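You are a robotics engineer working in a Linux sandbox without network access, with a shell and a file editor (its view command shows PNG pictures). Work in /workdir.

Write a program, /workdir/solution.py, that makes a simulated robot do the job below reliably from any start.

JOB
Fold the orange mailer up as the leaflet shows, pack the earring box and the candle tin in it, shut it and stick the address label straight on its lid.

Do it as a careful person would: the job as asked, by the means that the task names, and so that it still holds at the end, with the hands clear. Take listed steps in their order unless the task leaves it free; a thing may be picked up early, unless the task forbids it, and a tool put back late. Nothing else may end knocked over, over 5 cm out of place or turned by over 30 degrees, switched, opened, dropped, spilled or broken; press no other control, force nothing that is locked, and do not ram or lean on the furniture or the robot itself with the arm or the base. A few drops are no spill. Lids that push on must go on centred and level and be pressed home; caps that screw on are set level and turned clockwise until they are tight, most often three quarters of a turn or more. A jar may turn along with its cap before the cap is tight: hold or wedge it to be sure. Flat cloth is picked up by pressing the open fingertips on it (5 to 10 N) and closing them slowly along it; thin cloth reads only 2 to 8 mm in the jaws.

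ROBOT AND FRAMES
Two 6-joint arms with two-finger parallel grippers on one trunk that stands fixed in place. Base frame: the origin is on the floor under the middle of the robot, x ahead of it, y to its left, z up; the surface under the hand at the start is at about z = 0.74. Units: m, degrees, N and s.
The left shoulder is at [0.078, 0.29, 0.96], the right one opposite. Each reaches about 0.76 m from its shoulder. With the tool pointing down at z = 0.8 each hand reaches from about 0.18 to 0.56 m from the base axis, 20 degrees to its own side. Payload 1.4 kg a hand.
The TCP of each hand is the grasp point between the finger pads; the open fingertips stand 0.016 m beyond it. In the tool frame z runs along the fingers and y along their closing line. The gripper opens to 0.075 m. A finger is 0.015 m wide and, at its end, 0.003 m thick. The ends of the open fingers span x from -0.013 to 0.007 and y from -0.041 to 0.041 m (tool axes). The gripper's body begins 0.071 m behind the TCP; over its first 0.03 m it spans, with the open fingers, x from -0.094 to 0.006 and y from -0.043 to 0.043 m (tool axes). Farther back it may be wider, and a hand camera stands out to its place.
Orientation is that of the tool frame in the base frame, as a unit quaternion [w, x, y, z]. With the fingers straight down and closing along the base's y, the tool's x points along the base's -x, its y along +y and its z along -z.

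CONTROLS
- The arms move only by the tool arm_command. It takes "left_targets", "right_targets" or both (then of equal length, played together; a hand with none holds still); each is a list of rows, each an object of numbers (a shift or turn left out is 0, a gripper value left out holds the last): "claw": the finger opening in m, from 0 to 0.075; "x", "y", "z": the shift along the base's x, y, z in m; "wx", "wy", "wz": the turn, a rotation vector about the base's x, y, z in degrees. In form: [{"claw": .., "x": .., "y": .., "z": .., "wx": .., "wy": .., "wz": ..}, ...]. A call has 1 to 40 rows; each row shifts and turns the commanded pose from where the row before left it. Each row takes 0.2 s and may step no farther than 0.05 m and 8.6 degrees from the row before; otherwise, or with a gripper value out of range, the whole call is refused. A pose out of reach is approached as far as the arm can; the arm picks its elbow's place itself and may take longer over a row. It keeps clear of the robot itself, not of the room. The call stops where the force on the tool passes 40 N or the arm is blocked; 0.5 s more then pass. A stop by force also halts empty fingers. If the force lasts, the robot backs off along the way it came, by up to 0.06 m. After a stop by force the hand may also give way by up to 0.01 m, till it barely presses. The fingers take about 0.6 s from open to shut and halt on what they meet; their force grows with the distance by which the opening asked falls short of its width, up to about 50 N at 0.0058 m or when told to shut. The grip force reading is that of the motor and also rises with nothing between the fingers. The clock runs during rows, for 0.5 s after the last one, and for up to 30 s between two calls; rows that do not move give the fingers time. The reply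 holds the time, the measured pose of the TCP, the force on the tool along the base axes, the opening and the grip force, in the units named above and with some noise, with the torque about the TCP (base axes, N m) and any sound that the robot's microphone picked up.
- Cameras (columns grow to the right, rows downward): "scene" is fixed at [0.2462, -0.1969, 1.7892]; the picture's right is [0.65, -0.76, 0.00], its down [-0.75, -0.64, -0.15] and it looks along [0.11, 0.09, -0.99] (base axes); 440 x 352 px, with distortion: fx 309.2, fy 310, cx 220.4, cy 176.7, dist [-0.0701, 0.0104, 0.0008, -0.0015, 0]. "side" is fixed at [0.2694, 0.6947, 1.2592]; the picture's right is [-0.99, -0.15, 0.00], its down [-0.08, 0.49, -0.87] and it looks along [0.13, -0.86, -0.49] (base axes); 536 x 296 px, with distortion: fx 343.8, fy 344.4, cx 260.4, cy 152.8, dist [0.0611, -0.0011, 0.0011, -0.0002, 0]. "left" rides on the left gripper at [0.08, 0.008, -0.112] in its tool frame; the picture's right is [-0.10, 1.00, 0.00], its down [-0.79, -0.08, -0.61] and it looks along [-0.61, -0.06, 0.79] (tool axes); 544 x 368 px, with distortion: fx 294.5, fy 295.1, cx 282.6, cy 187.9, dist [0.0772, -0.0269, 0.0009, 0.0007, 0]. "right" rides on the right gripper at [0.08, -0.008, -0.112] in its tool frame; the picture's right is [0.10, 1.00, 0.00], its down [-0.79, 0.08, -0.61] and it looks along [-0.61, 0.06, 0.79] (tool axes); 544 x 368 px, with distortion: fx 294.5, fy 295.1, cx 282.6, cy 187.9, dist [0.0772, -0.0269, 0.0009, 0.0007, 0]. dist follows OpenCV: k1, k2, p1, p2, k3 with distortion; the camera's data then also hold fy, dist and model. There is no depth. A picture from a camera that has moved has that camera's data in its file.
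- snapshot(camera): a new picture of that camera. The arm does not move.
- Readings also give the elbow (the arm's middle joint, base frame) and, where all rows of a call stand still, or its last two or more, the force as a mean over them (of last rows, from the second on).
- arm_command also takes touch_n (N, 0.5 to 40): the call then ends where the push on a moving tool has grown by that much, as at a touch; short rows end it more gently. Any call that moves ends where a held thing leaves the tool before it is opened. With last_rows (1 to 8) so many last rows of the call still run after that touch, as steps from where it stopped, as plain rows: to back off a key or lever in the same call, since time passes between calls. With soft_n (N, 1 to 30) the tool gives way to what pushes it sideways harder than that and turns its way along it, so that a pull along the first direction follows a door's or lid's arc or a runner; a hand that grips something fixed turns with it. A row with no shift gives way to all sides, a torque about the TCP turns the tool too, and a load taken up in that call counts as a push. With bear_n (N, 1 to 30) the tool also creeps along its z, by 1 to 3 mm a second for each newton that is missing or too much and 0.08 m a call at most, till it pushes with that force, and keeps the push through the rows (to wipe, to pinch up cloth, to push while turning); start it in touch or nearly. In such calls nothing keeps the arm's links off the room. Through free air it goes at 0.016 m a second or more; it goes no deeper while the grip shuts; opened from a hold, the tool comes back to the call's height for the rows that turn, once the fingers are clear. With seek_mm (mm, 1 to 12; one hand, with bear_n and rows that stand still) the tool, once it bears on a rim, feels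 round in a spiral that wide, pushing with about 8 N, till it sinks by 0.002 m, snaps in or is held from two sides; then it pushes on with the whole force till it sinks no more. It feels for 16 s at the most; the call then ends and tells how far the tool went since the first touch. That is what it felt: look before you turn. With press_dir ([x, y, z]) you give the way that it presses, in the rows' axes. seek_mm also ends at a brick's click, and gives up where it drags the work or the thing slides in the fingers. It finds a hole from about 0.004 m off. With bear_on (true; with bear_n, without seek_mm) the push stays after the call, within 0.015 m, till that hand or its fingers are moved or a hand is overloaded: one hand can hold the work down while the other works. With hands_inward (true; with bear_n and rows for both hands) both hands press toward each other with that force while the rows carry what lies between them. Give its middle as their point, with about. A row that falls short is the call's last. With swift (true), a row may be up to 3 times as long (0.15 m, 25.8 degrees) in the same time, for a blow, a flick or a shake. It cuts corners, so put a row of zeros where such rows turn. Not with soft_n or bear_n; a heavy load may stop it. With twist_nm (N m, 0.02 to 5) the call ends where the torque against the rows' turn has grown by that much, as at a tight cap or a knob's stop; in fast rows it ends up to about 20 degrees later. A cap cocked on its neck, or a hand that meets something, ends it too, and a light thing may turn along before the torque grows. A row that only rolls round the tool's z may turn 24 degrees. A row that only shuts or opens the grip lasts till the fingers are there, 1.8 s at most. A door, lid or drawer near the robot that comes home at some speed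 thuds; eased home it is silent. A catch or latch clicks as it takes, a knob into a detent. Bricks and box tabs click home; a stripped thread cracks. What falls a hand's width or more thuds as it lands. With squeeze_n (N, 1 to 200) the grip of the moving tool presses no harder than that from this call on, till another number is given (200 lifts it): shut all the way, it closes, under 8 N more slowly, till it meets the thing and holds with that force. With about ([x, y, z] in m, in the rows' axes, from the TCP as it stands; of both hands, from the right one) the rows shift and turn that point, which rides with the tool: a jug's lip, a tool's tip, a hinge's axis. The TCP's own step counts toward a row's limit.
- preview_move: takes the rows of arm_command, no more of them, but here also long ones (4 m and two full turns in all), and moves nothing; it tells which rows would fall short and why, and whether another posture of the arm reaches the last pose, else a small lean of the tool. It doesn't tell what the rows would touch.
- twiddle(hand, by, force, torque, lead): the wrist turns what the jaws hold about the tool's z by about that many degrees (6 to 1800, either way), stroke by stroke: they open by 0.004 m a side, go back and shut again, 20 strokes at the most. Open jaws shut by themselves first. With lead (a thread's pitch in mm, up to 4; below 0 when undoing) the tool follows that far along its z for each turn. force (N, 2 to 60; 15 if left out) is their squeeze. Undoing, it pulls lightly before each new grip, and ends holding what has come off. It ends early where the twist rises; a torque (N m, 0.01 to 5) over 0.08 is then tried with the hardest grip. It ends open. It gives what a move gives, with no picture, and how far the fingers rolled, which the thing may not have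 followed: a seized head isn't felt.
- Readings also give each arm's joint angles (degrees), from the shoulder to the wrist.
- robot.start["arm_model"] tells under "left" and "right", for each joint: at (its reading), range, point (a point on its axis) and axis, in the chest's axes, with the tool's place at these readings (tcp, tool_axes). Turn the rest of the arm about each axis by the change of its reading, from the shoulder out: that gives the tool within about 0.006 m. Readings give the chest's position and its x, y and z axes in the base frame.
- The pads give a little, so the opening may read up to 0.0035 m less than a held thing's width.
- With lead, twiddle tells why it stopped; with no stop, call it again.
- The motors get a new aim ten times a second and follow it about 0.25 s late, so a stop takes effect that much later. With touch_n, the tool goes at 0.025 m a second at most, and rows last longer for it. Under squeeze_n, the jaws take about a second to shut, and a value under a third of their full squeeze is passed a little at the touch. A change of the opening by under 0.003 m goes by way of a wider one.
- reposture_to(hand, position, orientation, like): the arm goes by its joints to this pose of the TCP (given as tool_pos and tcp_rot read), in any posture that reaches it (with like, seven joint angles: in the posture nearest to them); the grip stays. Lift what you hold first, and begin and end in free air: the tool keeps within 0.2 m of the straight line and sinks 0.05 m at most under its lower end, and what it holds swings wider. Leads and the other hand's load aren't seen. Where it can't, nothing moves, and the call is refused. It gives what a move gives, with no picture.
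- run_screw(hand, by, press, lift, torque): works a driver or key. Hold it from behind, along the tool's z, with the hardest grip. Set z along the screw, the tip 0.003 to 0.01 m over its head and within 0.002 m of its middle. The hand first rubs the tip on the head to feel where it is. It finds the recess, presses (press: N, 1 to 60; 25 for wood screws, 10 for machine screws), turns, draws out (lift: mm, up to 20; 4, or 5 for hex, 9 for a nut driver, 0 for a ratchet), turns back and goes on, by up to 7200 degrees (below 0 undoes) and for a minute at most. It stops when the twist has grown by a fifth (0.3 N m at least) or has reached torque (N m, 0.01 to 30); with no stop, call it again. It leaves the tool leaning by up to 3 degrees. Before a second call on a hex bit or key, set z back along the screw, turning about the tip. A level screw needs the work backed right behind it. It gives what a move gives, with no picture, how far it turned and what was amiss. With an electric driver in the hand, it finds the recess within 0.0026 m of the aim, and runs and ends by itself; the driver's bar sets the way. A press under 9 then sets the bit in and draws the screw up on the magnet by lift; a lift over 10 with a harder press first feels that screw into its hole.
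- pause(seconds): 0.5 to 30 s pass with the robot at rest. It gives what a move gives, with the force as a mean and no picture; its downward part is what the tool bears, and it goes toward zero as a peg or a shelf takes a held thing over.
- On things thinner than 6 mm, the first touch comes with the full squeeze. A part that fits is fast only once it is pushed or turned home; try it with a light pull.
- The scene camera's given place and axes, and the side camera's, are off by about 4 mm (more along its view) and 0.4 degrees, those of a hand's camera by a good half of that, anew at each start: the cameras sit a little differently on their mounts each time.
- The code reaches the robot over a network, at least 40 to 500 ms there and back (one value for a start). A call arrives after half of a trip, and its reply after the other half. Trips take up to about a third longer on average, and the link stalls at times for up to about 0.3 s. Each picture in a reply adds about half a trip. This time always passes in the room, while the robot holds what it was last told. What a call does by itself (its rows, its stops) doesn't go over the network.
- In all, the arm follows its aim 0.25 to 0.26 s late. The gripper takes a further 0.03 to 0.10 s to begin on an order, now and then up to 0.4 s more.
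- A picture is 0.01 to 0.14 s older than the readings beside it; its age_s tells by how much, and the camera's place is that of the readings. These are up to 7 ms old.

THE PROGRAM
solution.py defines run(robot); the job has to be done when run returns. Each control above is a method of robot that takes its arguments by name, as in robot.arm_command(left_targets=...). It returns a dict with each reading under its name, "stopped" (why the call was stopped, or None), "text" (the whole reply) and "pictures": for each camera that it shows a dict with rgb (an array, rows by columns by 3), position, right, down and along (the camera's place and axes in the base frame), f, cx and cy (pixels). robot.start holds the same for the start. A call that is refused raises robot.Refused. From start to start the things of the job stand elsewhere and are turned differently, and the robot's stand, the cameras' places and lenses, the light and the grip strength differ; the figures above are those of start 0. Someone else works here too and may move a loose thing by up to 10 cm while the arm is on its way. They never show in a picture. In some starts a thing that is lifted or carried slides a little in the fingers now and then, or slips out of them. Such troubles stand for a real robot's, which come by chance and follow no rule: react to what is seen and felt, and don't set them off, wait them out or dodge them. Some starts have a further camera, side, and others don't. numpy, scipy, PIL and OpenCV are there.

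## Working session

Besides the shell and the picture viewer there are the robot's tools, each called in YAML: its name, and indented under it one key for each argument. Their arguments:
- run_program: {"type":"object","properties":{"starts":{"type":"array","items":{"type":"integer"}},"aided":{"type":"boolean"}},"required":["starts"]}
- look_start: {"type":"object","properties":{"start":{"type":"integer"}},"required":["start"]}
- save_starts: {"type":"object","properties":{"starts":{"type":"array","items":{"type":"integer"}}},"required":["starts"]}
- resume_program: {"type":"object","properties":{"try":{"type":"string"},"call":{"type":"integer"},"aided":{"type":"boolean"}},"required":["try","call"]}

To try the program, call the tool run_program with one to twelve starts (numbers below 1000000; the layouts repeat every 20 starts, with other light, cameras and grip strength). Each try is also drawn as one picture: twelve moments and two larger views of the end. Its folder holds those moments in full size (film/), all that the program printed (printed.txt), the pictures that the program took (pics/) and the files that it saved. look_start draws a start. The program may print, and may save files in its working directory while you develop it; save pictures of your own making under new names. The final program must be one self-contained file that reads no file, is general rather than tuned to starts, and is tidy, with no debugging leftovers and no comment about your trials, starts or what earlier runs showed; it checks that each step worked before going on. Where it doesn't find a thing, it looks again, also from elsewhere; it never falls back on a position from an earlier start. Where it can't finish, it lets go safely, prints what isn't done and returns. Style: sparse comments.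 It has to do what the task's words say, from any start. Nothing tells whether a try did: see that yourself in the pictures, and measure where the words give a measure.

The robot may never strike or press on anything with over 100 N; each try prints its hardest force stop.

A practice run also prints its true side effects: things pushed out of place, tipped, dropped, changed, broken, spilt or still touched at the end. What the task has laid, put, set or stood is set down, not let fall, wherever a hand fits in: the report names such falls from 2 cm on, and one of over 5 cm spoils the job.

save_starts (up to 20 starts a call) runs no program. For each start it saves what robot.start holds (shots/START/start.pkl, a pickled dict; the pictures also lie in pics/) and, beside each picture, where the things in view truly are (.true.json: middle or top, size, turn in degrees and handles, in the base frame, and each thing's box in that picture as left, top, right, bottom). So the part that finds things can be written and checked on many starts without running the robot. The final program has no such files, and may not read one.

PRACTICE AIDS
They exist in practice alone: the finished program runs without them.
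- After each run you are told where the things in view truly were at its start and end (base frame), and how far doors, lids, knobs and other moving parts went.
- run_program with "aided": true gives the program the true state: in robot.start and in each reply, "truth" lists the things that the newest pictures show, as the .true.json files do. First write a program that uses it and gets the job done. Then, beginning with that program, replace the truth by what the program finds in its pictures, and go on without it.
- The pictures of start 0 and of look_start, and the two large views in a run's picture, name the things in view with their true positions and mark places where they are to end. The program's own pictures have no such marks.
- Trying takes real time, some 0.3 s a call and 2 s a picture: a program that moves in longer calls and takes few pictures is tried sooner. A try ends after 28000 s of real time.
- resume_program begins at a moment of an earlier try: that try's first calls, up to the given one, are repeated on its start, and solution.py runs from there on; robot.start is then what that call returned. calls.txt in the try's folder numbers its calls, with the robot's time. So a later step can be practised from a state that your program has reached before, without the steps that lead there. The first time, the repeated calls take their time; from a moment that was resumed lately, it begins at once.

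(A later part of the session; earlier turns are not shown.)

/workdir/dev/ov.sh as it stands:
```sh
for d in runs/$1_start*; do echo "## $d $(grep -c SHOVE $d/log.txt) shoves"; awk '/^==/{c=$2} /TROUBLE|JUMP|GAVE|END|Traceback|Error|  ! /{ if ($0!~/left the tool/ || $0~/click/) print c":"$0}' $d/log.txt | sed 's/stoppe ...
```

```bash
cd /workdir; sh dev/ov.sh 074 | grep -v "^label"; cat src/hands.py
```

```text
## runs/074_start20 3 shoves
6:  ! 265 heard: click
7:  ! 323 heard: click
19:END 614 1188.7
## runs/074_start21 9 shoves
6:  ! 297 heard: click
7:  ! 339 heard: click
19:END 621 1050.5
## runs/074_start22 6 shoves
6:  ! 277 heard: click
7:  ! 336 heard: click
17:  TROUBLE 601 the mailer does not look as it should
17:  TROUBLE 630 the right hand cannot reach [772.   9. 110.]
17:  TROUBLE 658 the right hand cannot reach [770.  10. 110.]
17:  TROUBLE 686 the right hand cannot reach [772.  10. 110.]
17:  TROUBLE 714 the right hand cannot reach [768.  12. 110.]
17:  TROUBLE 742 the right hand cannot reach [770.  12. 110.]
17:  TROUBLE 761 the label is not seen lying straight on the lid
17:GAVE UP the address label
## runs/074_start24 12 shoves
6:  ! 264 heard: click
7:  ! 302  heard: click
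15:  TROUBLE 554 the mailer has been moved
15:  JUMP 564 orange mailer (24 -22)
15:  JUMP 564 earring box (23 -21)
15:  JUMP 564 candle tin (19 -20)
15:  TROUBLE 565 the mailer has been moved
15:  TROUBLE 573 no free way for the left hand
15:  TROUBLE 579 no free way for the left hand
15:  TROUBLE 585 no free way for the left hand
15:  TROUBLE 590 the mailer has not taken the fold
15:GAVE UP shutting the lid
## runs/074_start25 2 shoves
4:  TROUBLE 256 the mailer has not taken the fold
4:GAVE UP the right ears
## runs/074_start26 7 shoves
6:  ! 281 heard: click
7:  ! 316  heard: click
15:  TROUBLE 602 the mailer has not taken the fold
15:GAVE UP shutting the lid
## runs/074_start34 4 shoves
6:  ! 226 heard: click
7:  ! 271 heard: click
17:  TROUBLE 530 the label is not in the fingers
17:  TROUBLE 563 the label is not in front of the fingers
17:  TROUBLE 591 the address label is nowhere to be seen
17:  TROUBLE 619 the address label is nowhere to be seen
17:  TROUBLE 647 the right hand cannot reach [ 594. -174.  110.]
17:  TROUBLE 675 the address label is nowhere to be seen
17:  TROUBLE 694 the label is not seen lying straight on the lid
17:GAVE UP the address label
## runs/074_start36 6 shoves
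0:  ! 5 left hand out of reach, : row 5 (row 5: the arm would meet the robot's body; short by 0.012 m and 7.0 degrees)
0:  ! 7 left hand out of reach, : row 1 (row 1: the arm would meet the robot's body; short by 0.012 m and 6.0 degrees)
2:  JUMP 124 orange mailer (18 -47)
3:  ! 135 right hand out of reach, : row 2 (row 2: the arm would meet the robot's body; short by 0.006 m and 0.0 degrees)
3:  ! 139 right hand out of reach, : row 1 (row 1: the arm would meet the robot's body; short by 0.017 m and 3.0 degrees)
3:  ! 142 right hand out of reach, : row 1 (row 1: the arm would meet the robot's body; short by 0.022 m and 4.0 degrees)
3:  ! 145 right hand out of reach, : row 1 (row 1: the arm would meet the robot's body; short by 0.03 m and 6.0 degrees)
3:  ! 148 right hand out of reach, : row 1 (row 1: the arm would meet the robot's body; short by 0.036 m and 7.0 degrees)
3:  TROUBLE 148 a move was stopped: out of reach
3:  ! 166 right hand out of reach, : row 3 (row 3: the arm would meet the robot's body; short by 0.004 m and 1.0 degrees)
3:  ! 169 right hand out of reach, : row 2 (row 2: the arm would meet the robot's body; short by 0.003 m and 0.0 degrees)
3:  ! 172 right hand out of reach, : row 1 (row 1: the arm would meet the robot's body; short by 0.008 m and 2.0 degrees)
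3:  ! 175 right hand out of reach, : row 1 (row 1: the arm would meet the robot's body; short by 0.017 m and 3.0 degrees)
3:  ! 178 right hand out of reach, : row 1 (row 1: the arm would meet the robot's body; short by 0.028 m and 5.0 degrees)
3:  ! 181 right hand out of reach, : row 1 (row 1: the arm would meet the robot's body; short by 0.038 m and 7.0 degrees)
3:  TROUBLE 181 a move was stopped: out of reach
3:  ! 199 right hand out of reach, : row 1 (row 1: the arm would meet the robot's body; short by 0.004 m and 0.0 degrees)
3:  ! 202 right hand out of reach, : row 4 (row 4: the arm would meet the robot's body; short by 0.005 m and 1.0 degrees)
3:  ! 205 right hand out of reach, : row 1 (row 1: the arm would meet the robot's body; short by 0.006 m and 1.0 degrees)
3:  ! 208 right hand out of reach, : row 1 (row 1: the arm would meet the robot's body; short by 0.017 m and 3.0 degrees)
3:  ! 211 right hand out of reach, : row 1 (row 1: the arm would meet the robot's body; short by 0.028 m and 6.0 degrees)
3:  ! 214 right hand out of reach, : row 1 (row 1: the arm would meet the robot's body; short by 0.039 m and 7.0 degrees)
3:  TROUBLE 214 a move was stopped: out of reach
3:  ! 232 right hand out of reach, : row 3 (row 3: the arm would meet the robot's body; short by 0.005 m and 1.0 degrees)
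3:  ! 236 right hand out of reach, : row 1 (row 1: the arm would meet the robot's body; short by 0.012 m and 2.0 degrees)
3:  ! 239 right hand out of reach, : row 1 (row 1: the arm would meet the robot's body; short by 0.025 m and 5.0 degrees)
3:  ! 242 right hand out of reach, : row 1 (row 1: the arm would meet the robot's body; short by 0.034 m and 6.0 degrees)
3:  TROUBLE 242 a move was stopped: out of reach
3:  TROUBLE 254 the mailer has not taken the fold
3:GAVE UP the front wall
from vision import *

# ---------------------------------------------------------------- moving and looking round the mailer

PARK = {h: Way((165, SIDE[h] * 230, 225), tilt(-90, 10), 40) for h in HANDS}
FLAT = dict({name: 0.0 for name in NAMES[1:]}, x=420, y=0, yaw=0, on_back=True)
SURVEY = {'left': [(420, 320, 0), (560, 220, 0), (330, 420, 0), (330, 150, 0), (560, 420, 0), (450, 0, 0)],
          'right': [(450, -300, 40), (570, -280, 40), (330, -300, 40), (450, -120, 40)]}
AIMS = np.array([tilt(*a) for a in np.random.default_rng(0).uniform((-220, -35, -45), (40, 40, 45), (4000, 3))])


class Moved(Trouble):
    pass


class Hands(Rig):
    """Waypoints are given in the mailer's frame for the right hand at work; with s = -1 they are mirrored."""

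    def __init__(self, robot):
        super().__init__(robot)
        self.state, self.things, self.s = dict(FLAT), {}, 1
        self.room = self.scene = self.tape = None
        self.grips, self.packed, self.locked = {}, {}, set()

    # ------------------------------------------------ moves

    def roles(self):
        """The working hand and the other one."""
        return HANDS[::-self.s]

    def placed(self, hand, way):
        """A hand that holds the mailer keeps to the pose at which it took it."""
        return (way if self.s > 0 else way.mirrored()).moved(*place(self.grips.get(hand, pose_of(self.state))))

    def clearance(self, taking=None):
        """A measure of a body's distance from all that stands about, except from goods being taken and their table."""
        boxes = TRUNK + panel_boxes(shape(self.state))
        boxes += [(rz(pose[2]), np.array([*pose[:2], 9]), np.array([28, 24, 9])) for n, pose in self.things.items()
                  if n in GOODS and n != taking]
        solids = stack(boxes)

        def clear(body):
            (x, y, z), radii = body[0].T, body[1]
            around = self.room.gaps(body[0]) if self.room else np.min([z - 80, 600 + 0.45 * z - x, y + 410], 0)
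            return min(gap(body, solids), (np.minimum(around, z + 30 * bool(taking)) - radii).min())
        return clear

    def fly(self, goals, margin=20):
        """Free travel to waypoints in the world; a hand that is in the way is parked first."""
        clear = self.clearance()
        for hand in goals:
            arm = self.arms[hand]
            out = Way(arm.tip(), arm.forward(arm.q)[1], arm.claw, speed=120).back(40)
            q, room = arm.inverse(out.p, out.R)
            if room > 3 and not arm.lost and clear(arm.body()) < min(8, clear(arm.body(q)) - 8):
                self.play_ways({hand: [out]})
        ends = {h: self.arms[h].laden(self.arms[h].inverse(w.p, w.R)[0], w.claw) for h, w in goals.items()}
        leader = next(iter(goals))
        other = HANDS[leader == 'left']
        if other not in self.grips and apart(ends[leader], self.arms[other].body()) < (15 if other in goals else 40):
            self.travel({other: PARK[other].but(claw=self.arms[other].claw)}, clear, margin)
        self.travel(goals, clear, margin)

    def park(self, *hands):
        if self.tape is None:
            self.fly({h: PARK[h] for h in hands})

    def play_ways(self, paths, settle=False, firm=False, **options):
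        """With firm, the hand is meant to press hard and a stop by force is no trouble."""
        stop = self.move(paths, **options)
        if stop and not (firm and 'force' in stop):
            raise Trouble(f'a move was stopped: {stop}')
        if settle:
            free = {h: ways[-1] for h, ways in paths.items() if h not in self.grips and not ways[-1].force.any()}
            if any(norm(self.arms[h].tip(way.finger) - way.tip) > 12 for h, way in free.items()):
                raise Moved('a hand has met something on its way')
            self.settle(*free)

    def go(self, work=None, other=None):
        if self.tape is not None:
            return self.do(work and [work], other and [other])
        self.fly({h: self.placed(h, w) for h, w in zip(self.roles()[::-1], (other, work)) if w})

    def do(self, work=None, other=None, **options):
        paths = {h: [self.placed(h, w) for w in ways] for h, ways in zip(self.roles(), (work, other)) if ways}
        if self.tape is None:
            return self.play_ways(paths, **options)
        for leg in range(max(map(len, paths.values()))):
            self.tape.append({h: ways[min(leg, len(ways) - 1)] for h, ways in paths.items()})

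    def pinched(self, hand, what):
        if self.tape is None and self.arms[hand].opening < 1:
            raise Trouble(f'the {what} is not between the fingers')

    def recover(self, trouble):
        """Backs the hands out along their fingers, the one that holds the mailer last, after setting down what they carry."""
        print(trouble)
        order = sorted(HANDS, key=lambda hand: hand in self.grips)
        self.tape, self.grips, clear = None, {}, self.clearance()
        for hand in order:
            arm = self.arms[hand]
            try:
                if arm.lost:
                    self.anchor(arm)
                here = Way(arm.tip(), arm.forward(arm.q)[1], arm.claw, speed=60)
                if arm.load and arm.load['width'] and not arm.dropped():
                    self.move({hand: [here.but(tip=(*here.tip[:2], 4), speed=25)]}, touch_n=8)
                    here = here.but(tip=arm.tip())
                elif clear(arm.body()) > 15 and not arm.push.any():
                    arm.load = None
                    continue
                arm.load, here = None, here.but(claw=min(arm.opening + 26, 75) if arm.opening > 4 or arm.claw < 1 else arm.claw)
                self.move({hand: [here]}, hold=3)
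                self.move({hand: [here.back(25).by(z=np.clip(80 - here.tip[2], 15, 60)), here.back(40).by(z=max(95 - here.tip[2], 20))]},
                          squeeze_n=200)
            except Trouble as further:
                print(further)

    def wait(self, seconds):
        if self.tape is None:
            self.call('pause', seconds=seconds)

    def expect(self, **angles):
        """Notes the creases' new angles; a name that ends in _ means the working hand's side."""
        self.state = {**self.state, **{self.crease(n): a for n, a in angles.items()}}
        if self.tape is not None:
            self.tape.append({'card': shape(self.state)})

    def crease(self, name):
        return name[:-1].replace('_', ' ') + '-+'[self.s > 0] if name.endswith('_') else name

    def angle(self, name):
        return self.state[self.crease(name)]

    # ------------------------------------------------ pictures

    def view(self, camera, slack=None):
        picture = self.call('snapshot', camera=camera)['pictures'][camera]
        bodies = [a.body(claw=a.opening) for a in self.arms.values()]
        if camera == 'scene':
            return View(picture, *(self.scene or camera_of(picture)), bodies, slack or (0.5, 0.03))
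        arm = self.arms[camera]
        return View(picture, *arm.camera(joints_of(arm, picture), arm.drag), bodies, slack or (0.7, 0.12))

    def vantages(self, hand, target, distances, other, ray=None, margin=45):
        """Free poses from which the hand's camera sees the target, those that look along the ray first."""
        arm, clear = self.arms[hand], self.clearance()
        rays = AIMS @ arm.lens[1] @ [0, -0.17, 0.985]
        order = np.argsort(-rays @ ray) if ray is not None else np.arange(len(rays))
        for k in order[rays[order, 2] < (-0.5 if ray is None else max(-0.5, ray[2]))][:1500]:
            eye = target - np.interp(k % 7, (0, 6), distances) * rays[k]
            way = Way(eye - AIMS[k] @ (arm.lens[0] - TIP), AIMS[k], 75)
            q, room = arm.inverse(way.p, way.R, False)
            if room > 8:
                body = arm.body(q, 75)
                sight = np.linspace(eye, target, 12)[:-3], np.zeros(9)
                if min(clear(body), apart(body, other) + 10) > margin and apart(sight, other) > 10:
                    yield way, q

    def watch(self, distances=(260, 360), **aims):
        """Points the hands' cameras along (target, ray). Returns the hands that got there."""
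        goals = {}
        for hand, (target, ray) in aims.items():
            arm, other = self.arms[hand], self.arms[HANDS[hand == 'left']]
            if arm.load:
                continue
            there = goals.get(other.name, PARK[other.name] if other.name in aims else None)
            body = other.body(other.inverse(there.p, there.R)[0], 75) if there else other.body()
            options = list(islice(self.vantages(hand, np.array(target, float), distances, body, np.array(ray)), 6))
            if options:
                goals[hand] = min(options, key=lambda option: norm(option[1] - arm.q))[0]
        if goals:
            self.fly(goals)
            self.wait(0.5)
        return list(goals)

    def sweep(self, hand):
        """The fixed camera's view, then the hand's views of its part of the table."""
        yield self.view('scene')
        for spot in SURVEY[hand]:
            if self.watch((330, 420), **{hand: (spot, (0.3, 0, -1))}):
                yield self.view(hand)

    def hinges(self):
        """The creases that can still move."""
        fast = [n + '-+'[s > 0] for s in self.locked for n in ('outer', 'top', 'inner', 'front ear', 'back ear')]
        return [n for n in NAMES[1:] if n not in fast]

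    def judge(self, views, state, loose):
        """Fits a guess of the state. Returns its score, the state and the share of the edges that were found."""
        slack = {n: 14 if n in loose else 4 if state[n] > 3 else 0.7 for n in self.hinges()}
        views = [copy.copy(v) for v in views]
        state = fit(views, state, dict(x=12, y=12, yaw=6), (22, 16, 11))[0]
        state, evidence = fit(views, state, dict(slack, x=8, y=8, yaw=4), (12, 8, 5, 3, 2))
        found, sought = sum(evidence['found'].values()), sum(evidence['sought'].values())
        return found - 0.6 * (sought - found) + match(views, state) / 100, state, found / (sought + 30)

    def look(self, *hands, before=None, loose=()):
        """Measures the mailer. Creases that should have changed since the state before may have stayed behind."""
        if self.tape is not None:
            return
        views, before = [self.view(camera) for camera in ('scene',) + hands], before or self.state
        changed = [n for n in self.hinges() if abs(self.state[n] - before[n]) > 14]
        standing = bool(self.state['back'] > 30 and self.state['lid'] < 40)
        loose = changed + [self.crease(n) for n in loose] + ['back'] * standing
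        groups = [changed] * (len(changed) > 1) + [[n] for n in changed]
        changes = [{'back': self.state['back'] + sway} for sway in (-12, 12) if standing]
        changes += [{n: before[n] for n in self.hinges() + ['x', 'y', 'yaw', 'on_back']}] * bool(changed)
        changes += [{n: before[n] + share * (self.state[n] - before[n]) for n in group} for group in groups for share in (0, 0.5, 1)]

        def weigh(*guesses):
            best = max((self.judge(views, guess, loose) for guess in guesses), key=first)
            for change in changes:
                if any(abs(best[1][n] - change[n]) > 6 for n in change if n in PANELS):
                    rival = self.judge(views, {**best[1], **change}, loose)
                    best = rival if rival[0] > best[0] + 12 else best
            return best

        best = weigh(self.state)
        guesses = [self.state] + [before] * bool(changed) + [dict(self.state, on_back=not self.state['on_back'])] * standing
        for view in views:
            if best[2] < 0.55 or norm(pose_of(best[1])[:2] - pose_of(self.state)[:2]) > 25 and view is views[0]:
                found = [find_mailer(view, guess, guess['yaw'] + np.arange(-60, 61, 6)) for guess in guesses]
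                best = max(best, weigh(*filter(None, found)), key=first) if any(found) else best
        if best[2] < 0.4:
            raise Trouble('the mailer does not look as it should')
        self.state = best[1]

    def inspect(self, before=None):
        """Looks at the mailer from both sides. Where that fails, it is sought from above and looked at from elsewhere."""
        for ahead, inward in ((0.3, 0.6), (0.6, 0.3), (0, 0.4)):
            middle = place(pose_of(self.state))[1] + [0, 0, 30]
            try:
                return self.look(*self.watch(**{h: (middle, (ahead, -inward * SIDE[h], -0.75)) for h in HANDS}), before=before)
            except Trouble as trouble:
                self.recover(trouble)
            self.park(*HANDS)
            view = self.view('scene')
            flags = (False, True) if self.state['back'] > 30 else (True,)
            guesses = [find_mailer(view, dict(self.state, on_back=flag), range(-180, 180, 6)) for flag in flags]
            self.state = max(filter(None, guesses), key=lambda guess: self.judge([view], guess, ())[0], default=self.state)
        raise Trouble('the mailer has been lost from sight')

    def confirm(self, *hands):
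        """Makes sure that the mailer is still in its place. With a hand's view, its new measures are kept."""
        if self.tape is not None:
            return
        known = self.state
        self.look(*hands)
        shift = pose_of(self.state) - pose_of(known)
        if np.hypot(norm(shift[:2]), 2 * wrap(shift[2])) > 15:
            raise Moved('the mailer has been moved')
        self.state = self.state if hands else known

    # ------------------------------------------------ survey

    def locate_blank(self):
        for view in self.sweep('left'):
            state = find_mailer(view, FLAT, range(-180, 180, 5))
            if state:
                return fit([view], state, dict(x=20, y=20, yaw=10))[0]
        raise Trouble('the flat mailer is nowhere to be seen')

    def sights(self, hand):
        """Fits the hand's camera to the blank from widely different postures."""
        arm, R, t = self.arms[hand], *place(pose_of(self.state))
        ways, joints = zip(*islice(self.vantages(hand, t + R @ [0, 40, 0], (250, 400), self.arms[HANDS[hand == 'left']].body()), 120))
        distance, order = norm(np.array(joints)[:, None] - np.array(joints)), []
        while len(order) < min(10, len(ways)):
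            order.append(distance[order].min(0).argmax() if order else distance.sum(0).argmin())
        found = []
        for k in sorted(order[:6], key=lambda k: joints[k][5]) + order[6:]:
            self.fly({hand: ways[k]}, 35)
            self.wait(0.5)
            view = self.view(hand, (25, 5))
            evidence = fit([view], self.state, {}, (30, 22, 15, 10, 6, 4, 2.5, 2, 2))[1]
            if sum(evidence['found'].values()) > max(90, 0.7 * sum(evidence['sought'].values())):
                found.append((arm, arm.q.copy(), arm.drag.copy(), view, weight_of(evidence)))
            if len(found) == 6:
                break
        return found

    def survey(self):
        """Calibrates the arms and the fixed camera on the flat blank, and maps the table."""
        self.fly(PARK, 35)
        self.state = self.locate_blank()
        for _ in range(3):
            fixed, sights, seen = [self.view('scene', (5, 0.4))], [], self.state
            self.room = Room(fixed, [], seen, {})
            for hand in HANDS:
                sights.append(self.sights(hand))
                fixed.append(self.view('scene'))
                self.fly({hand: PARK[hand]}, 35)
            self.state = self.locate_blank()
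            if norm(pose_of(self.state)[:2] - pose_of(seen)[:2]) < 4 and min(map(len, sights)) >= 3:
                pose, misfit = calibrate(list(self.arms.values()), sights[0] + sights[1], pose_of(seen))
                if misfit < 2:
                    break
        else:
            raise Trouble('the cameras could not be calibrated on the mailer')
        self.state = posed(seen, pose)
        fit(fixed[:1], self.state, {}, (22, 15, 8, 4, 2.5, 2))
        self.scene = fixed[0].p, fixed[0].R
        for view in fixed:
            view.p, view.R = self.scene
        others = [self.view(h) for h in self.watch((330, 420), **{h: (SURVEY[h][0], (0.3, 0, -1)) for h in HANDS})]
        fixed.append(self.view('scene'))
        self.room = Room(fixed, others, self.state, {})
        for name in GOODS + (LABEL,):
            self.seek(name, fixed[:2] + others)
        self.room = Room(fixed, others, self.state, self.things)

    def seek(self, name, views=()):
        """Finds a thing on the table, in the given views or else in new ones."""
        allowed = (GRID[..., 0] > self.room.front) & (GRID[..., 0] < 780) & (GRID[..., 1] > self.room.right)
        allowed &= (self.room.low < 30) | (self.room.tall < 30) if name == LABEL else GRID[..., 1] < 620
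        found = [f for f in (find(view, name, allowed) for view in views) if f]
        fresh = self.sweep(HANDS[name == LABEL])
        while not found or max(f[1] for f in found) < 1.15:
            view = next(fresh, None)
            if view is None:
                break
            found += filter(None, [find(view, name, allowed)])
        if not found:
            raise Trouble(f'the {name} is nowhere to be seen')
        self.things[name] = max(found, key=second)[0]
```

```bash
cd /workdir; cat src/plan.py; cat src/card.py
```

```text
from hands import *

# ---------------------------------------------------------------- making room for a step

AMPLE, ENOUGH = 30, 14
POSES = np.array(list(product(range(300, 541, 20), range(-220, 221, 20), range(-40, 41, 10))), float)
DETOURS = np.array(list(product(range(-120, 121, 15), range(-120, 121, 15), [0])), float)
PINS = [(x, y, 3) for x, y in [(0, 235), (0, 150), (0, 60)] + symmetric([(60, -85), (170, 0), (85, 0), (60, 80), (85, 165)])]
LID_PINS = [(x, y, 60) for x, y in symmetric([(62, -22), (62, 22)])]
WORKPLACE = np.array([(400, 0, 150), (400, 110, 110), (400, -110, 110), (520, 70, 75), (520, -70, 75)])
LINKS = 11
SLIM = np.r_[np.tile([0, 4, 8, 8, 8, 8, 8, 14, 14, 14, 14], 2), [9] * 12, [3] * 8, 16, 4, 4, 2, [-3] * 8]


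class Planner(Hands):
    """Rehearses a step without moving, finds where the mailer has to stand for it, and takes it there."""

    def rehearse(self, s, *stages, state=None):
        """The moments of these stages in the mailer's frame (waypoints, edges, panels), and the state they leave."""
        kept = self.state, self.s, self.grips
        self.state, self.s, self.grips, moments = posed(state or self.state, (0, 0, 0)), s, {}, []
        for stage in stages:
            self.tape, ways = [{'card': shape(self.state)}], {}
            stage()
            for entry in self.tape:
                if 'card' in entry:
                    panels = stack(panel_boxes(entry['card']))
                    moments.append(({}, rim_of(entry['card'])[0][::5], panels))
                else:
                    ways = {**ways, **entry}
                    moments.append((ways, None, panels))
        outcome, self.tape = posed(self.state, pose_of(kept[0])), None
        self.state, self.s, self.grips = kept
        return moments, outcome

    def margins(self, moment, R, t):
        """How far the moment stays from each limit with the mailer in this place."""
        ways, rim, panels = moment
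        if not ways:
            points = rim @ R.T + t
            yield min(self.room.gaps(points).min(), points[:, 0].min() - 140, t[0] - self.room.front - 20)
        postures = []
        for hand, way in ways.items():
            arm = self.arms[hand]
            q, room = arm.inverse(R @ way.p + t, R @ way.R, False)
            yield 2 * room
            pushed = q + arm.give(q, R @ way.force) if way.force.any() else q
            if pushed is not q:
                yield 2 * min((pushed - LIMITS[:, 0]).min(), (LIMITS[:, 1] - pushed).min())
            if way.force[2] < -2:
                yield 2 * ((R @ way.tip + t)[0] - self.room.front)
            centres, radii = arm.body(q, way.claw)
            links = centres[-LINKS:], radii[-LINKS:]
            yield min(self.room.gaps(centres, radii).min(), gap((centres, radii), TRUNK_BOXES), (links[0][:, 2] - links[1]).min()) + 6
            yield gap(((links[0] - t) @ R, links[1]), panels) + 16
            postures.append([(joints, arm.sg, way.claw) for joints in (q, pushed)[:1 + (pushed is not q)]])
        # the robot keeps its arms apart by their commanded postures
        for pair in product(*postures) if len(ways) == 2 else ():
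            yield apart(*[(centres, radii - SLIM) for centres, radii in starmap(spheres, pair)]) + 5

    def leeway(self, moments, pose, floor=-np.inf):
        """The least margin of all moments; the search ends once it is down to the floor."""
        R, t, least = *place(pose), AMPLE
        for k, moment in enumerate(moments):
            for margin in self.margins(moment, R, t):
                least = min(least, margin)
                if least <= floor:
                    moments.insert(0, moments.pop(k))
                    return least
        return least

    def best_pose(self, moments, yaw):
        here, poses = pose_of(self.state), POSES + [0, 0, yaw]
        costs = (0.015 * norm(poses[:, :2] - here[:2]) + 0.03 * np.abs(wrap(poses[:, 2] - here[2]))
                 + 0.05 * norm(POSES[:, :2] - (400, 20)) + 0.12 * np.abs(POSES[:, 2]))
        best = -60, here
        for k in np.argsort(costs):
            if AMPLE - costs[k] > best[0]:
                score = self.leeway(moments, poses[k], best[0] + costs[k]) - costs[k]
                best = (score, poses[k]) if score > best[0] + 1e-6 else best
        return best

    def arrange(self, stages, plans):
        """Picks one of the plans (side, usual yaw) and clears the way for the stages."""
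        tapes = [self.rehearse(s, *stages)[0] for s, _ in plans]
        choice, target = None, None
        for stroke in range(7):
            here = pose_of(self.state)
            now = [self.leeway(moments, here) for moments in tapes]
            if max(now) >= ENOUGH or stroke == 6 or max(now) > 2 and self.state['lid'] > 40:
                break
            if choice is None:
                found = [self.best_pose(moments, yaw) for moments, (_, yaw) in zip(tapes, plans)]
                choice = np.argmax([score for score, _ in found])
                target = found[choice][1]
            if max(now) >= 0.7 * self.leeway(tapes[choice], target) - 1 - stroke:
                break
            path = self.glide(target)
            self.make_room([(tapes[choice], target)] + [(self.rehearse(1, self.expect)[0], pose) for pose in path])
            self.shove(path)
        if max(now) < -4:
            raise Trouble('the mailer cannot be brought within reach')
        self.make_room([(tapes[np.argmax(now)], here)])
        self.s = plans[np.argmax(now)][0]

    def glide(self, target):
        """A smooth chain of poses to the target that keeps the mailer off the things around it."""
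        here, rim = pose_of(self.state), rim_of(shape(posed(self.state, (0, 0, 0))))[0][::7]
        change = np.r_[target[:2] - here[:2], wrap(target[2] - here[2])]
        count = int(max(norm(change[:2]) / 25, abs(change[2]) / 8)) + 1
        costs, paths = np.zeros(1), here[None, None]
        for k in range(1, count + 1):
            poses = here + change * k / count + (DETOURS if k < count else np.zeros((1, 3)))
            points = rim @ rz(poses[0, 2]).T + poses[:, None] * [1, 1, 0]
            gaps = np.min([self.room.gaps(points.reshape(-1, 3)).reshape(len(poses), -1).min(1),
                           points[..., 0].min(1) - 130, poses[:, 0] - self.room.front - 30], 0)
            total = costs[:, None] + norm(paths[:, -1, None, :2] - poses[:, :2]) ** 2 + 30 * np.maximum(25 - gaps, 0) ** 2
            costs, paths = total.min(0), np.concatenate([paths[total.argmin(0)], poses[:, None]], 1)
        return paths[0]

    # ------------------------------------------------ moving the mailer

    def front_ways(self, end, pitch):
        """The hold on the front wall near one of its ends, and the open hand over it, clear of side wall and tuck flap."""
        z, slant = 32 if self.packed else 19, np.tan(np.radians(pitch))
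        hold = Way((end * min(44, 64 - (66 - z) * slant), -52, z), tilt(90 * end, pitch), 0, speed=60)
        overhung = self.state['flap'] > 30
        return hold, hold.but(tip=(hold.tip[0] + 25 * end * slant, -52, 80), R=rx(14 * overhung) @ hold.R, claw=46 - 12 * overhung)

    def take_front(self, end=-1, pitch=24):
        """The other hand pinches the front wall. Returns its waypoint."""
        (hold, over), hand = self.front_ways(end, pitch), self.roles()[1]
        slope = np.tan(np.radians(90 - self.state['front'])) * (self.state['front'] < 80)
        self.go(other=over.by(y=-36 * slope))
        self.confirm()
        self.do(other=[over.but(tip=hold.tip + (0, -33 * slope, 14), speed=80), over.but(tip=hold.tip + (0, -30 * slope, 0))], settle=True)
        self.grips[hand] = pose_of(self.state)
        if self.state['flap'] > 30:
            self.do(other=[hold.but(claw=28)], hold=1)
        self.do(other=[hold], hold=3)
        self.pinched(hand, 'front wall')
        self.expect(front=89)
        return hold, over

    def leave_front(self, hold, over):
        self.do(other=[hold, hold.by(y=-5, claw=over.claw - 8)], hold=2)
        self.do(other=[over.but(tip=hold.tip + (0, -6, 14), claw=over.claw - 8), over.by(y=-8, z=5, claw=over.claw - 8, speed=120)])
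        self.grips = {}
        self.expect(front=88 if max(self.state['top+'], self.state['top-']) > 60 else 68)

    def take_flat(self, right, left):
        """Both hands press a closed fingertip on the blank or on the shut lid."""
        self.go(right.by(z=50), left.by(z=50))
        self.confirm()
        self.do([right.by(z=12)], [left.by(z=12)])
        self.confirm()
        self.do(*[[pin.but(speed=30), pin.but(force=(0, 0, -5), speed=40)] for pin in (right, left)])

    def handles(self, pose):
        """The ways to get hold of the mailer: side, merit and the stage that does it."""
        shut = self.state['lid'] > 40
        if not self.state['on_back'] and not shut:
            return [(s, 0, partial(self.take_front, end, pitch)) for s in (1, -1) for end in (-1, 1) for pitch in (8, 24, 36)]

        def pin(hand, spot):
            reach = (place(pose)[0] @ spot + place(pose)[1] - SHOULDER * [1, SIDE[hand], 1])[:2]
            return Way(spot, tilt(heading(reach) - 90 - pose[2], np.clip(0.17 * (norm(reach) - 360), 10, 40)), 2)

        pins = LID_PINS if shut else [spot for spot in PINS if self.state['back'] < 12 or spot[1] > 140]
        return [(1, min(norm(np.subtract(a, b)), 260) / 20, partial(self.take_flat, pin('right', a), pin('left', b)))
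                for a in pins for b in pins if norm(np.subtract(a, b)) > (160 if len(pins) > 5 else 100)]

    def shove(self, path):
        """Moves the mailer as far along the path as one hold allows."""
        best = 1, -np.inf, None
        for s, merit, take in self.handles(path[len(path) // 2]):
            moments = self.rehearse(s, take)[0]
            holding = [m for m in moments if m[0]][-1:]
            least, count = self.leeway([m for m in moments if m[0]], path[0], 2), 1
            floor = min(least - 1, 16) if len(holding[0][0]) > 1 else 2
            while least > 2 and count < len(path) and (margin := self.leeway(holding, path[count], 2)) > floor:
                least, count = min(least, margin), count + 1
            if (count, merit + least) > best[:2] and count > 1:
                best = count, merit + least, (s, take, holding[0][0])
        if not best[2]:
            raise Trouble('the mailer cannot be got hold of')
        self.s, take, ways = best[2]
        if len(ways) < 2:
            self.park(self.roles()[0])
        hold, path = take(), path[:best[0]]
        paths = {hand: [way.moved(*place(pose)).but(speed=70) for pose in path] for hand, way in ways.items()}
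        for hand, row in paths.items():
            for a, b in zip(row, row[1:]):
                b.force = ways[hand].force - 0.5 * ways[hand].force[2] * (b.tip - a.tip) / max(norm(b.tip - a.tip), 5)
        self.play_ways({hand: row[1:] for hand, row in paths.items()})
        self.state = posed(self.state, path[-1])
        if hold:
            self.grips = {self.roles()[1]: path[-1]}
            self.leave_front(*hold)
        else:
            self.play_ways({hand: [row[-1].but(speed=40), row[-1].by(z=50, speed=150)] for hand, row in paths.items()})
        self.inspect()

    # ------------------------------------------------ moving the goods

    def swept(self, uses):
        """Places (x, y, radius) that the card and the hands pass low over the table."""
        places = []
        for moments, pose in uses:
            R, t = place(pose)
            for ways, rim, _ in moments:
                bodies = [self.arms[h].body(self.arms[h].inverse(R @ w.p + t, R @ w.R, False)[0], w.claw) for h, w in ways.items()]
                for centres, radii in bodies or [(rim @ R.T + t, np.zeros(len(rim)))]:
                    places.append(np.c_[centres[:, :2], radii][centres[:, 2] - radii < 35])
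        return np.vstack(places)

    def make_room(self, uses):
        """Sets aside those goods that lie where the mailer or the hands will pass."""
        places = np.vstack([self.swept(uses), WORKPLACE[:len(WORKPLACE) * (self.state['back'] < 5)]])
        for name in GOODS:
            if name in self.things and (norm(places[:, :2] - self.things[name][:2]) - places[:, 2]).min() < 48:
                self.set_aside(name, places)

    def ease(self, hand, way, name):
        """The margin of a grip on one of the goods and of the approach to it."""
        arm, clear, least = self.arms[hand], self.clearance(name), AMPLE
        for w in (way, way.by(z=38), way.back(80)):
            q, room = arm.inverse(w.p, w.R, False)
            least = min(least, 2 * room, clear(arm.body(q, w.claw)) + 6 if room > 1 else -99)
        return least

    def grips_on(self, name, pitches, lengthwise=False):
        """The grips on one of the goods, the easiest first: margin, hand, waypoint and the width between the fingers."""
        x, y, yaw = self.things[name]
        across = [(yaw - 90, 40), (yaw + 90, 40)] + [(yaw, 56), (yaw + 180, 56)] * lengthwise
        options = []
        for hand, pitch, (az, width) in product(HANDS, pitches, product(range(-180, 180, 15), [47]) if name == TIN else across):
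            way = Way((x, y, 4), tilt(az, pitch), min(width + 25, 75))
            twist = abs(wrap(az + 90 - heading(way.tip - SHOULDER * [1, SIDE[hand], 1])))
            effort = 0.04 * twist + 0.1 * abs(pitch - 20) + 6 * (hand == 'right') + 4 * (width > 50)
            options.append((self.ease(hand, way, name) - effort, hand, way, width))
        return sorted(options, key=lambda option: -option[0])

    def pick(self, name, hand, way, width):
        """Takes hold of one of the goods, after a last look from just above it."""
        arm, known = self.arms[hand], self.things[name]
        self.fly({hand: way.back(80)})
        self.wait(0.5)
        found = find(self.view(hand), name, norm(GRID[..., :2] - known[:2]) < 25)
        spin = wrap(2 * (found[0][2] - known[2])) / 2 if found and name == BOX else 0
        if not found or found[1] < 0.8 or norm(found[0][:2] - known[:2]) > 20 or abs(spin) > 15:
            raise Moved(f'the {name} is not where it was')
        way = way.but(tip=(*found[0][:2], 4), R=rz(spin) @ way.R)
        self.play_ways({hand: [way.back(28, speed=120)]}, settle=True)
        self.play_ways({hand: [way.but(speed=45)]})
        self.play_ways({hand: [way.but(claw=0)]}, hold=5, squeeze_n=20)
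        if abs(arm.opening + 1 - width) > 5:
            raise Trouble(f'the {name} is not between the fingers')
        arm.load = dict(ahead=8, radius=30, width=arm.opening)
        del self.things[name]
        self.play_ways({hand: [way.by(z=38, claw=0, speed=100)]})

    def put(self, name, hand, way):
        """Sets down what the hand carries at this waypoint."""
        arm = self.arms[hand]
        self.play_ways({hand: [way.by(z=20, claw=0, speed=120)]}, settle=True)
        if arm.dropped():
            raise Trouble(f'the {name} has slipped out')
        self.play_ways({hand: [way.but(claw=0, force=(0, 0, -2), speed=35)]})
        way, arm.load = way.but(claw=arm.opening + 9), None
        self.play_ways({hand: [way]}, hold=3)
        self.play_ways({hand: [way.by(z=25, speed=80), way.back(40, speed=120).by(z=55)]}, squeeze_n=200)

    def spot_for(self, name, hand, way, width, places):
        """A waypoint at which the hand can leave one of the goods clear of these places and easy to take again."""
        taken = np.vstack([places, WORKPLACE, self.swept([(self.rehearse(1, self.expect)[0], pose_of(self.state))])]
                          + [(*self.things[n][:2], 45) for n in GOODS if n != name and n in self.things])
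        cells = GRID[::6, ::6][cv2.erode(self.room.bare.astype(np.uint8), disc(15))[::6, ::6] > 0]
        cells = cells[(cells[:, 0] > self.room.front + 45) & (norm(cells[:, :2] - SHOULDER[:2] * [1, SIDE[hand]]) < 620)]
        gaps = (norm(cells[:, None, :2] - taken[:, :2]) - taken[:, 2]).min(1)
        for cell in cells[np.argsort(norm(cells - [430, 400, 0]) - 6 * np.minimum(gaps, 85) + 1e4 * (gaps < 52))[:(gaps >= 52).sum()]]:
            az = heading(cell - SHOULDER * [1, SIDE[hand], 1]) - 90
            lengthwise = 45 * (width > 50)
            there = way.but(tip=cell + [0, 0, 4], R=rz(az + lengthwise - heading(way.R[:, 1]) + 180) @ way.R)
            if min(self.ease(hand, w, name) for w in (there, there.but(R=tilt(az - lengthwise, 25)))) > 12:
                return there, np.r_[cell[:2], az - lengthwise + 90]
        return None

    def set_aside(self, name, places):
        for _ in range(4):
            try:
                for margin, hand, way, width in self.grips_on(name, (10, 22, 34, 46), True)[:8]:
                    if margin > -15 and (spot := self.spot_for(name, hand, way, width, places)):
                        break
                else:
                    return
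                self.pick(name, hand, way, width)
                self.fly({hand: spot[0].by(z=38, claw=0)}, 12)
                self.put(name, hand, spot[0])
                self.things[name] = spot[1]
                return
            except Trouble as trouble:
                self.recover(trouble)
                self.seek(name)
        raise Trouble(f'the {name} could not be set aside')
from core import *

# ---------------------------------------------------------------- the mailer (x right, y toward the lid)

CARD = 3.0


def symmetric(half):
    return half + [(-x, y) for x, y in half[::-1]]


def _panels():
    """name: (parent, a point of its crease, the crease's axis, outline in the flat blank)"""
    ear = [(79.8, 55), (124.5, 55), (127, 57.5), (127, 91), (103, 105), (79.8, 107)]
    panels = {
        'base': (None, (0, 0), (0, 0), symmetric([(83.2, -51.5), (83.2, 51.5)])),
        'front': ('base', (0, -51.5), (-1, 0),
                  symmetric([(2, -98.7), (7.5, -101.5), (11, -109.5), (79.8, -109.5), (79.8, -51.5)])),
        'back': ('base', (0, 51.5), (1, 0), symmetric([(79.8, 51.5), (79.8, 109.3)])),
        'lid': ('back', (0, 109.3), (1, 0), symmetric([(72, 109.3), (72, 209)])),
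        'flap': ('lid', (0, 209), (1, 0), symmetric([(67, 209), (67, 243), (65.5, 250), (61, 256.5), (54, 260), (48, 261)])),
    }
    for s, end in ((1, '+'), (-1, '-')):
        for name, parent, x, outline in (
                ('outer', 'base', 83.2, [(83.2, -53), (141.2, -53), (141.2, 53), (83.2, 53)]),
                ('top', 'outer' + end, 141.2, [(141.2, -48.7), (148, -48.7), (148, 48.7), (141.2, 48.7)]),
                ('inner', 'top' + end, 148, [(148, -48.5), (204.5, -46), (204.5, -11), (207, -9), (207, 9), (204.5, 11),
                                             (204.5, 46), (148, 48.5)]),
                ('front ear', 'front', 79.8, [(x, -y) for x, y in ear[::-1]]),
                ('back ear', 'back', 79.8, ear),
                ('wing', 'lid', 72, [(72, 111), (80, 112.5), (88, 116), (97, 122.5), (105, 131), (113, 142), (121, 154),
                                     (121, 185), (72, 201.5)])):
            panels[name + end] = parent, (s * x, 0), (0, -s), [(s * x, y) for x, y in outline[::s]]
    return {n: (p, np.r_[o, CARD / 2], np.r_[a, 0.0], np.c_[np.array(v), np.full(len(v), CARD / 2)])
            for n, (p, o, a, v) in panels.items()}


PANELS = _panels()
NAMES = list(PANELS)


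def fold(angles, R=EYE, t=np.zeros(3)):
    """Each panel's rotation and shift from the flat blank, for these crease angles and this pose of the base."""
    frames = {'base': (R, t)}
    for name, (parent, origin, axis, _) in PANELS.items():
        if parent:
            Rp, tp = frames[parent]
            Rc = Rp @ turn(axis * angles[name]) if angles.get(name) else Rp
            frames[name] = Rc, tp + (Rp - Rc) @ origin
    return frames


def panel_boxes(frames):
    """Bounding boxes (axes, centre, half size) of the panels."""
    boxes = []
    for name, (R, t) in frames.items():
        low, high = PANELS[name][3].min(0), PANELS[name][3].max(0)
        boxes.append((R, R @ (low + high) / 2 + t, (high - low + [0, 0, CARD]) / 2))
    return boxes
```

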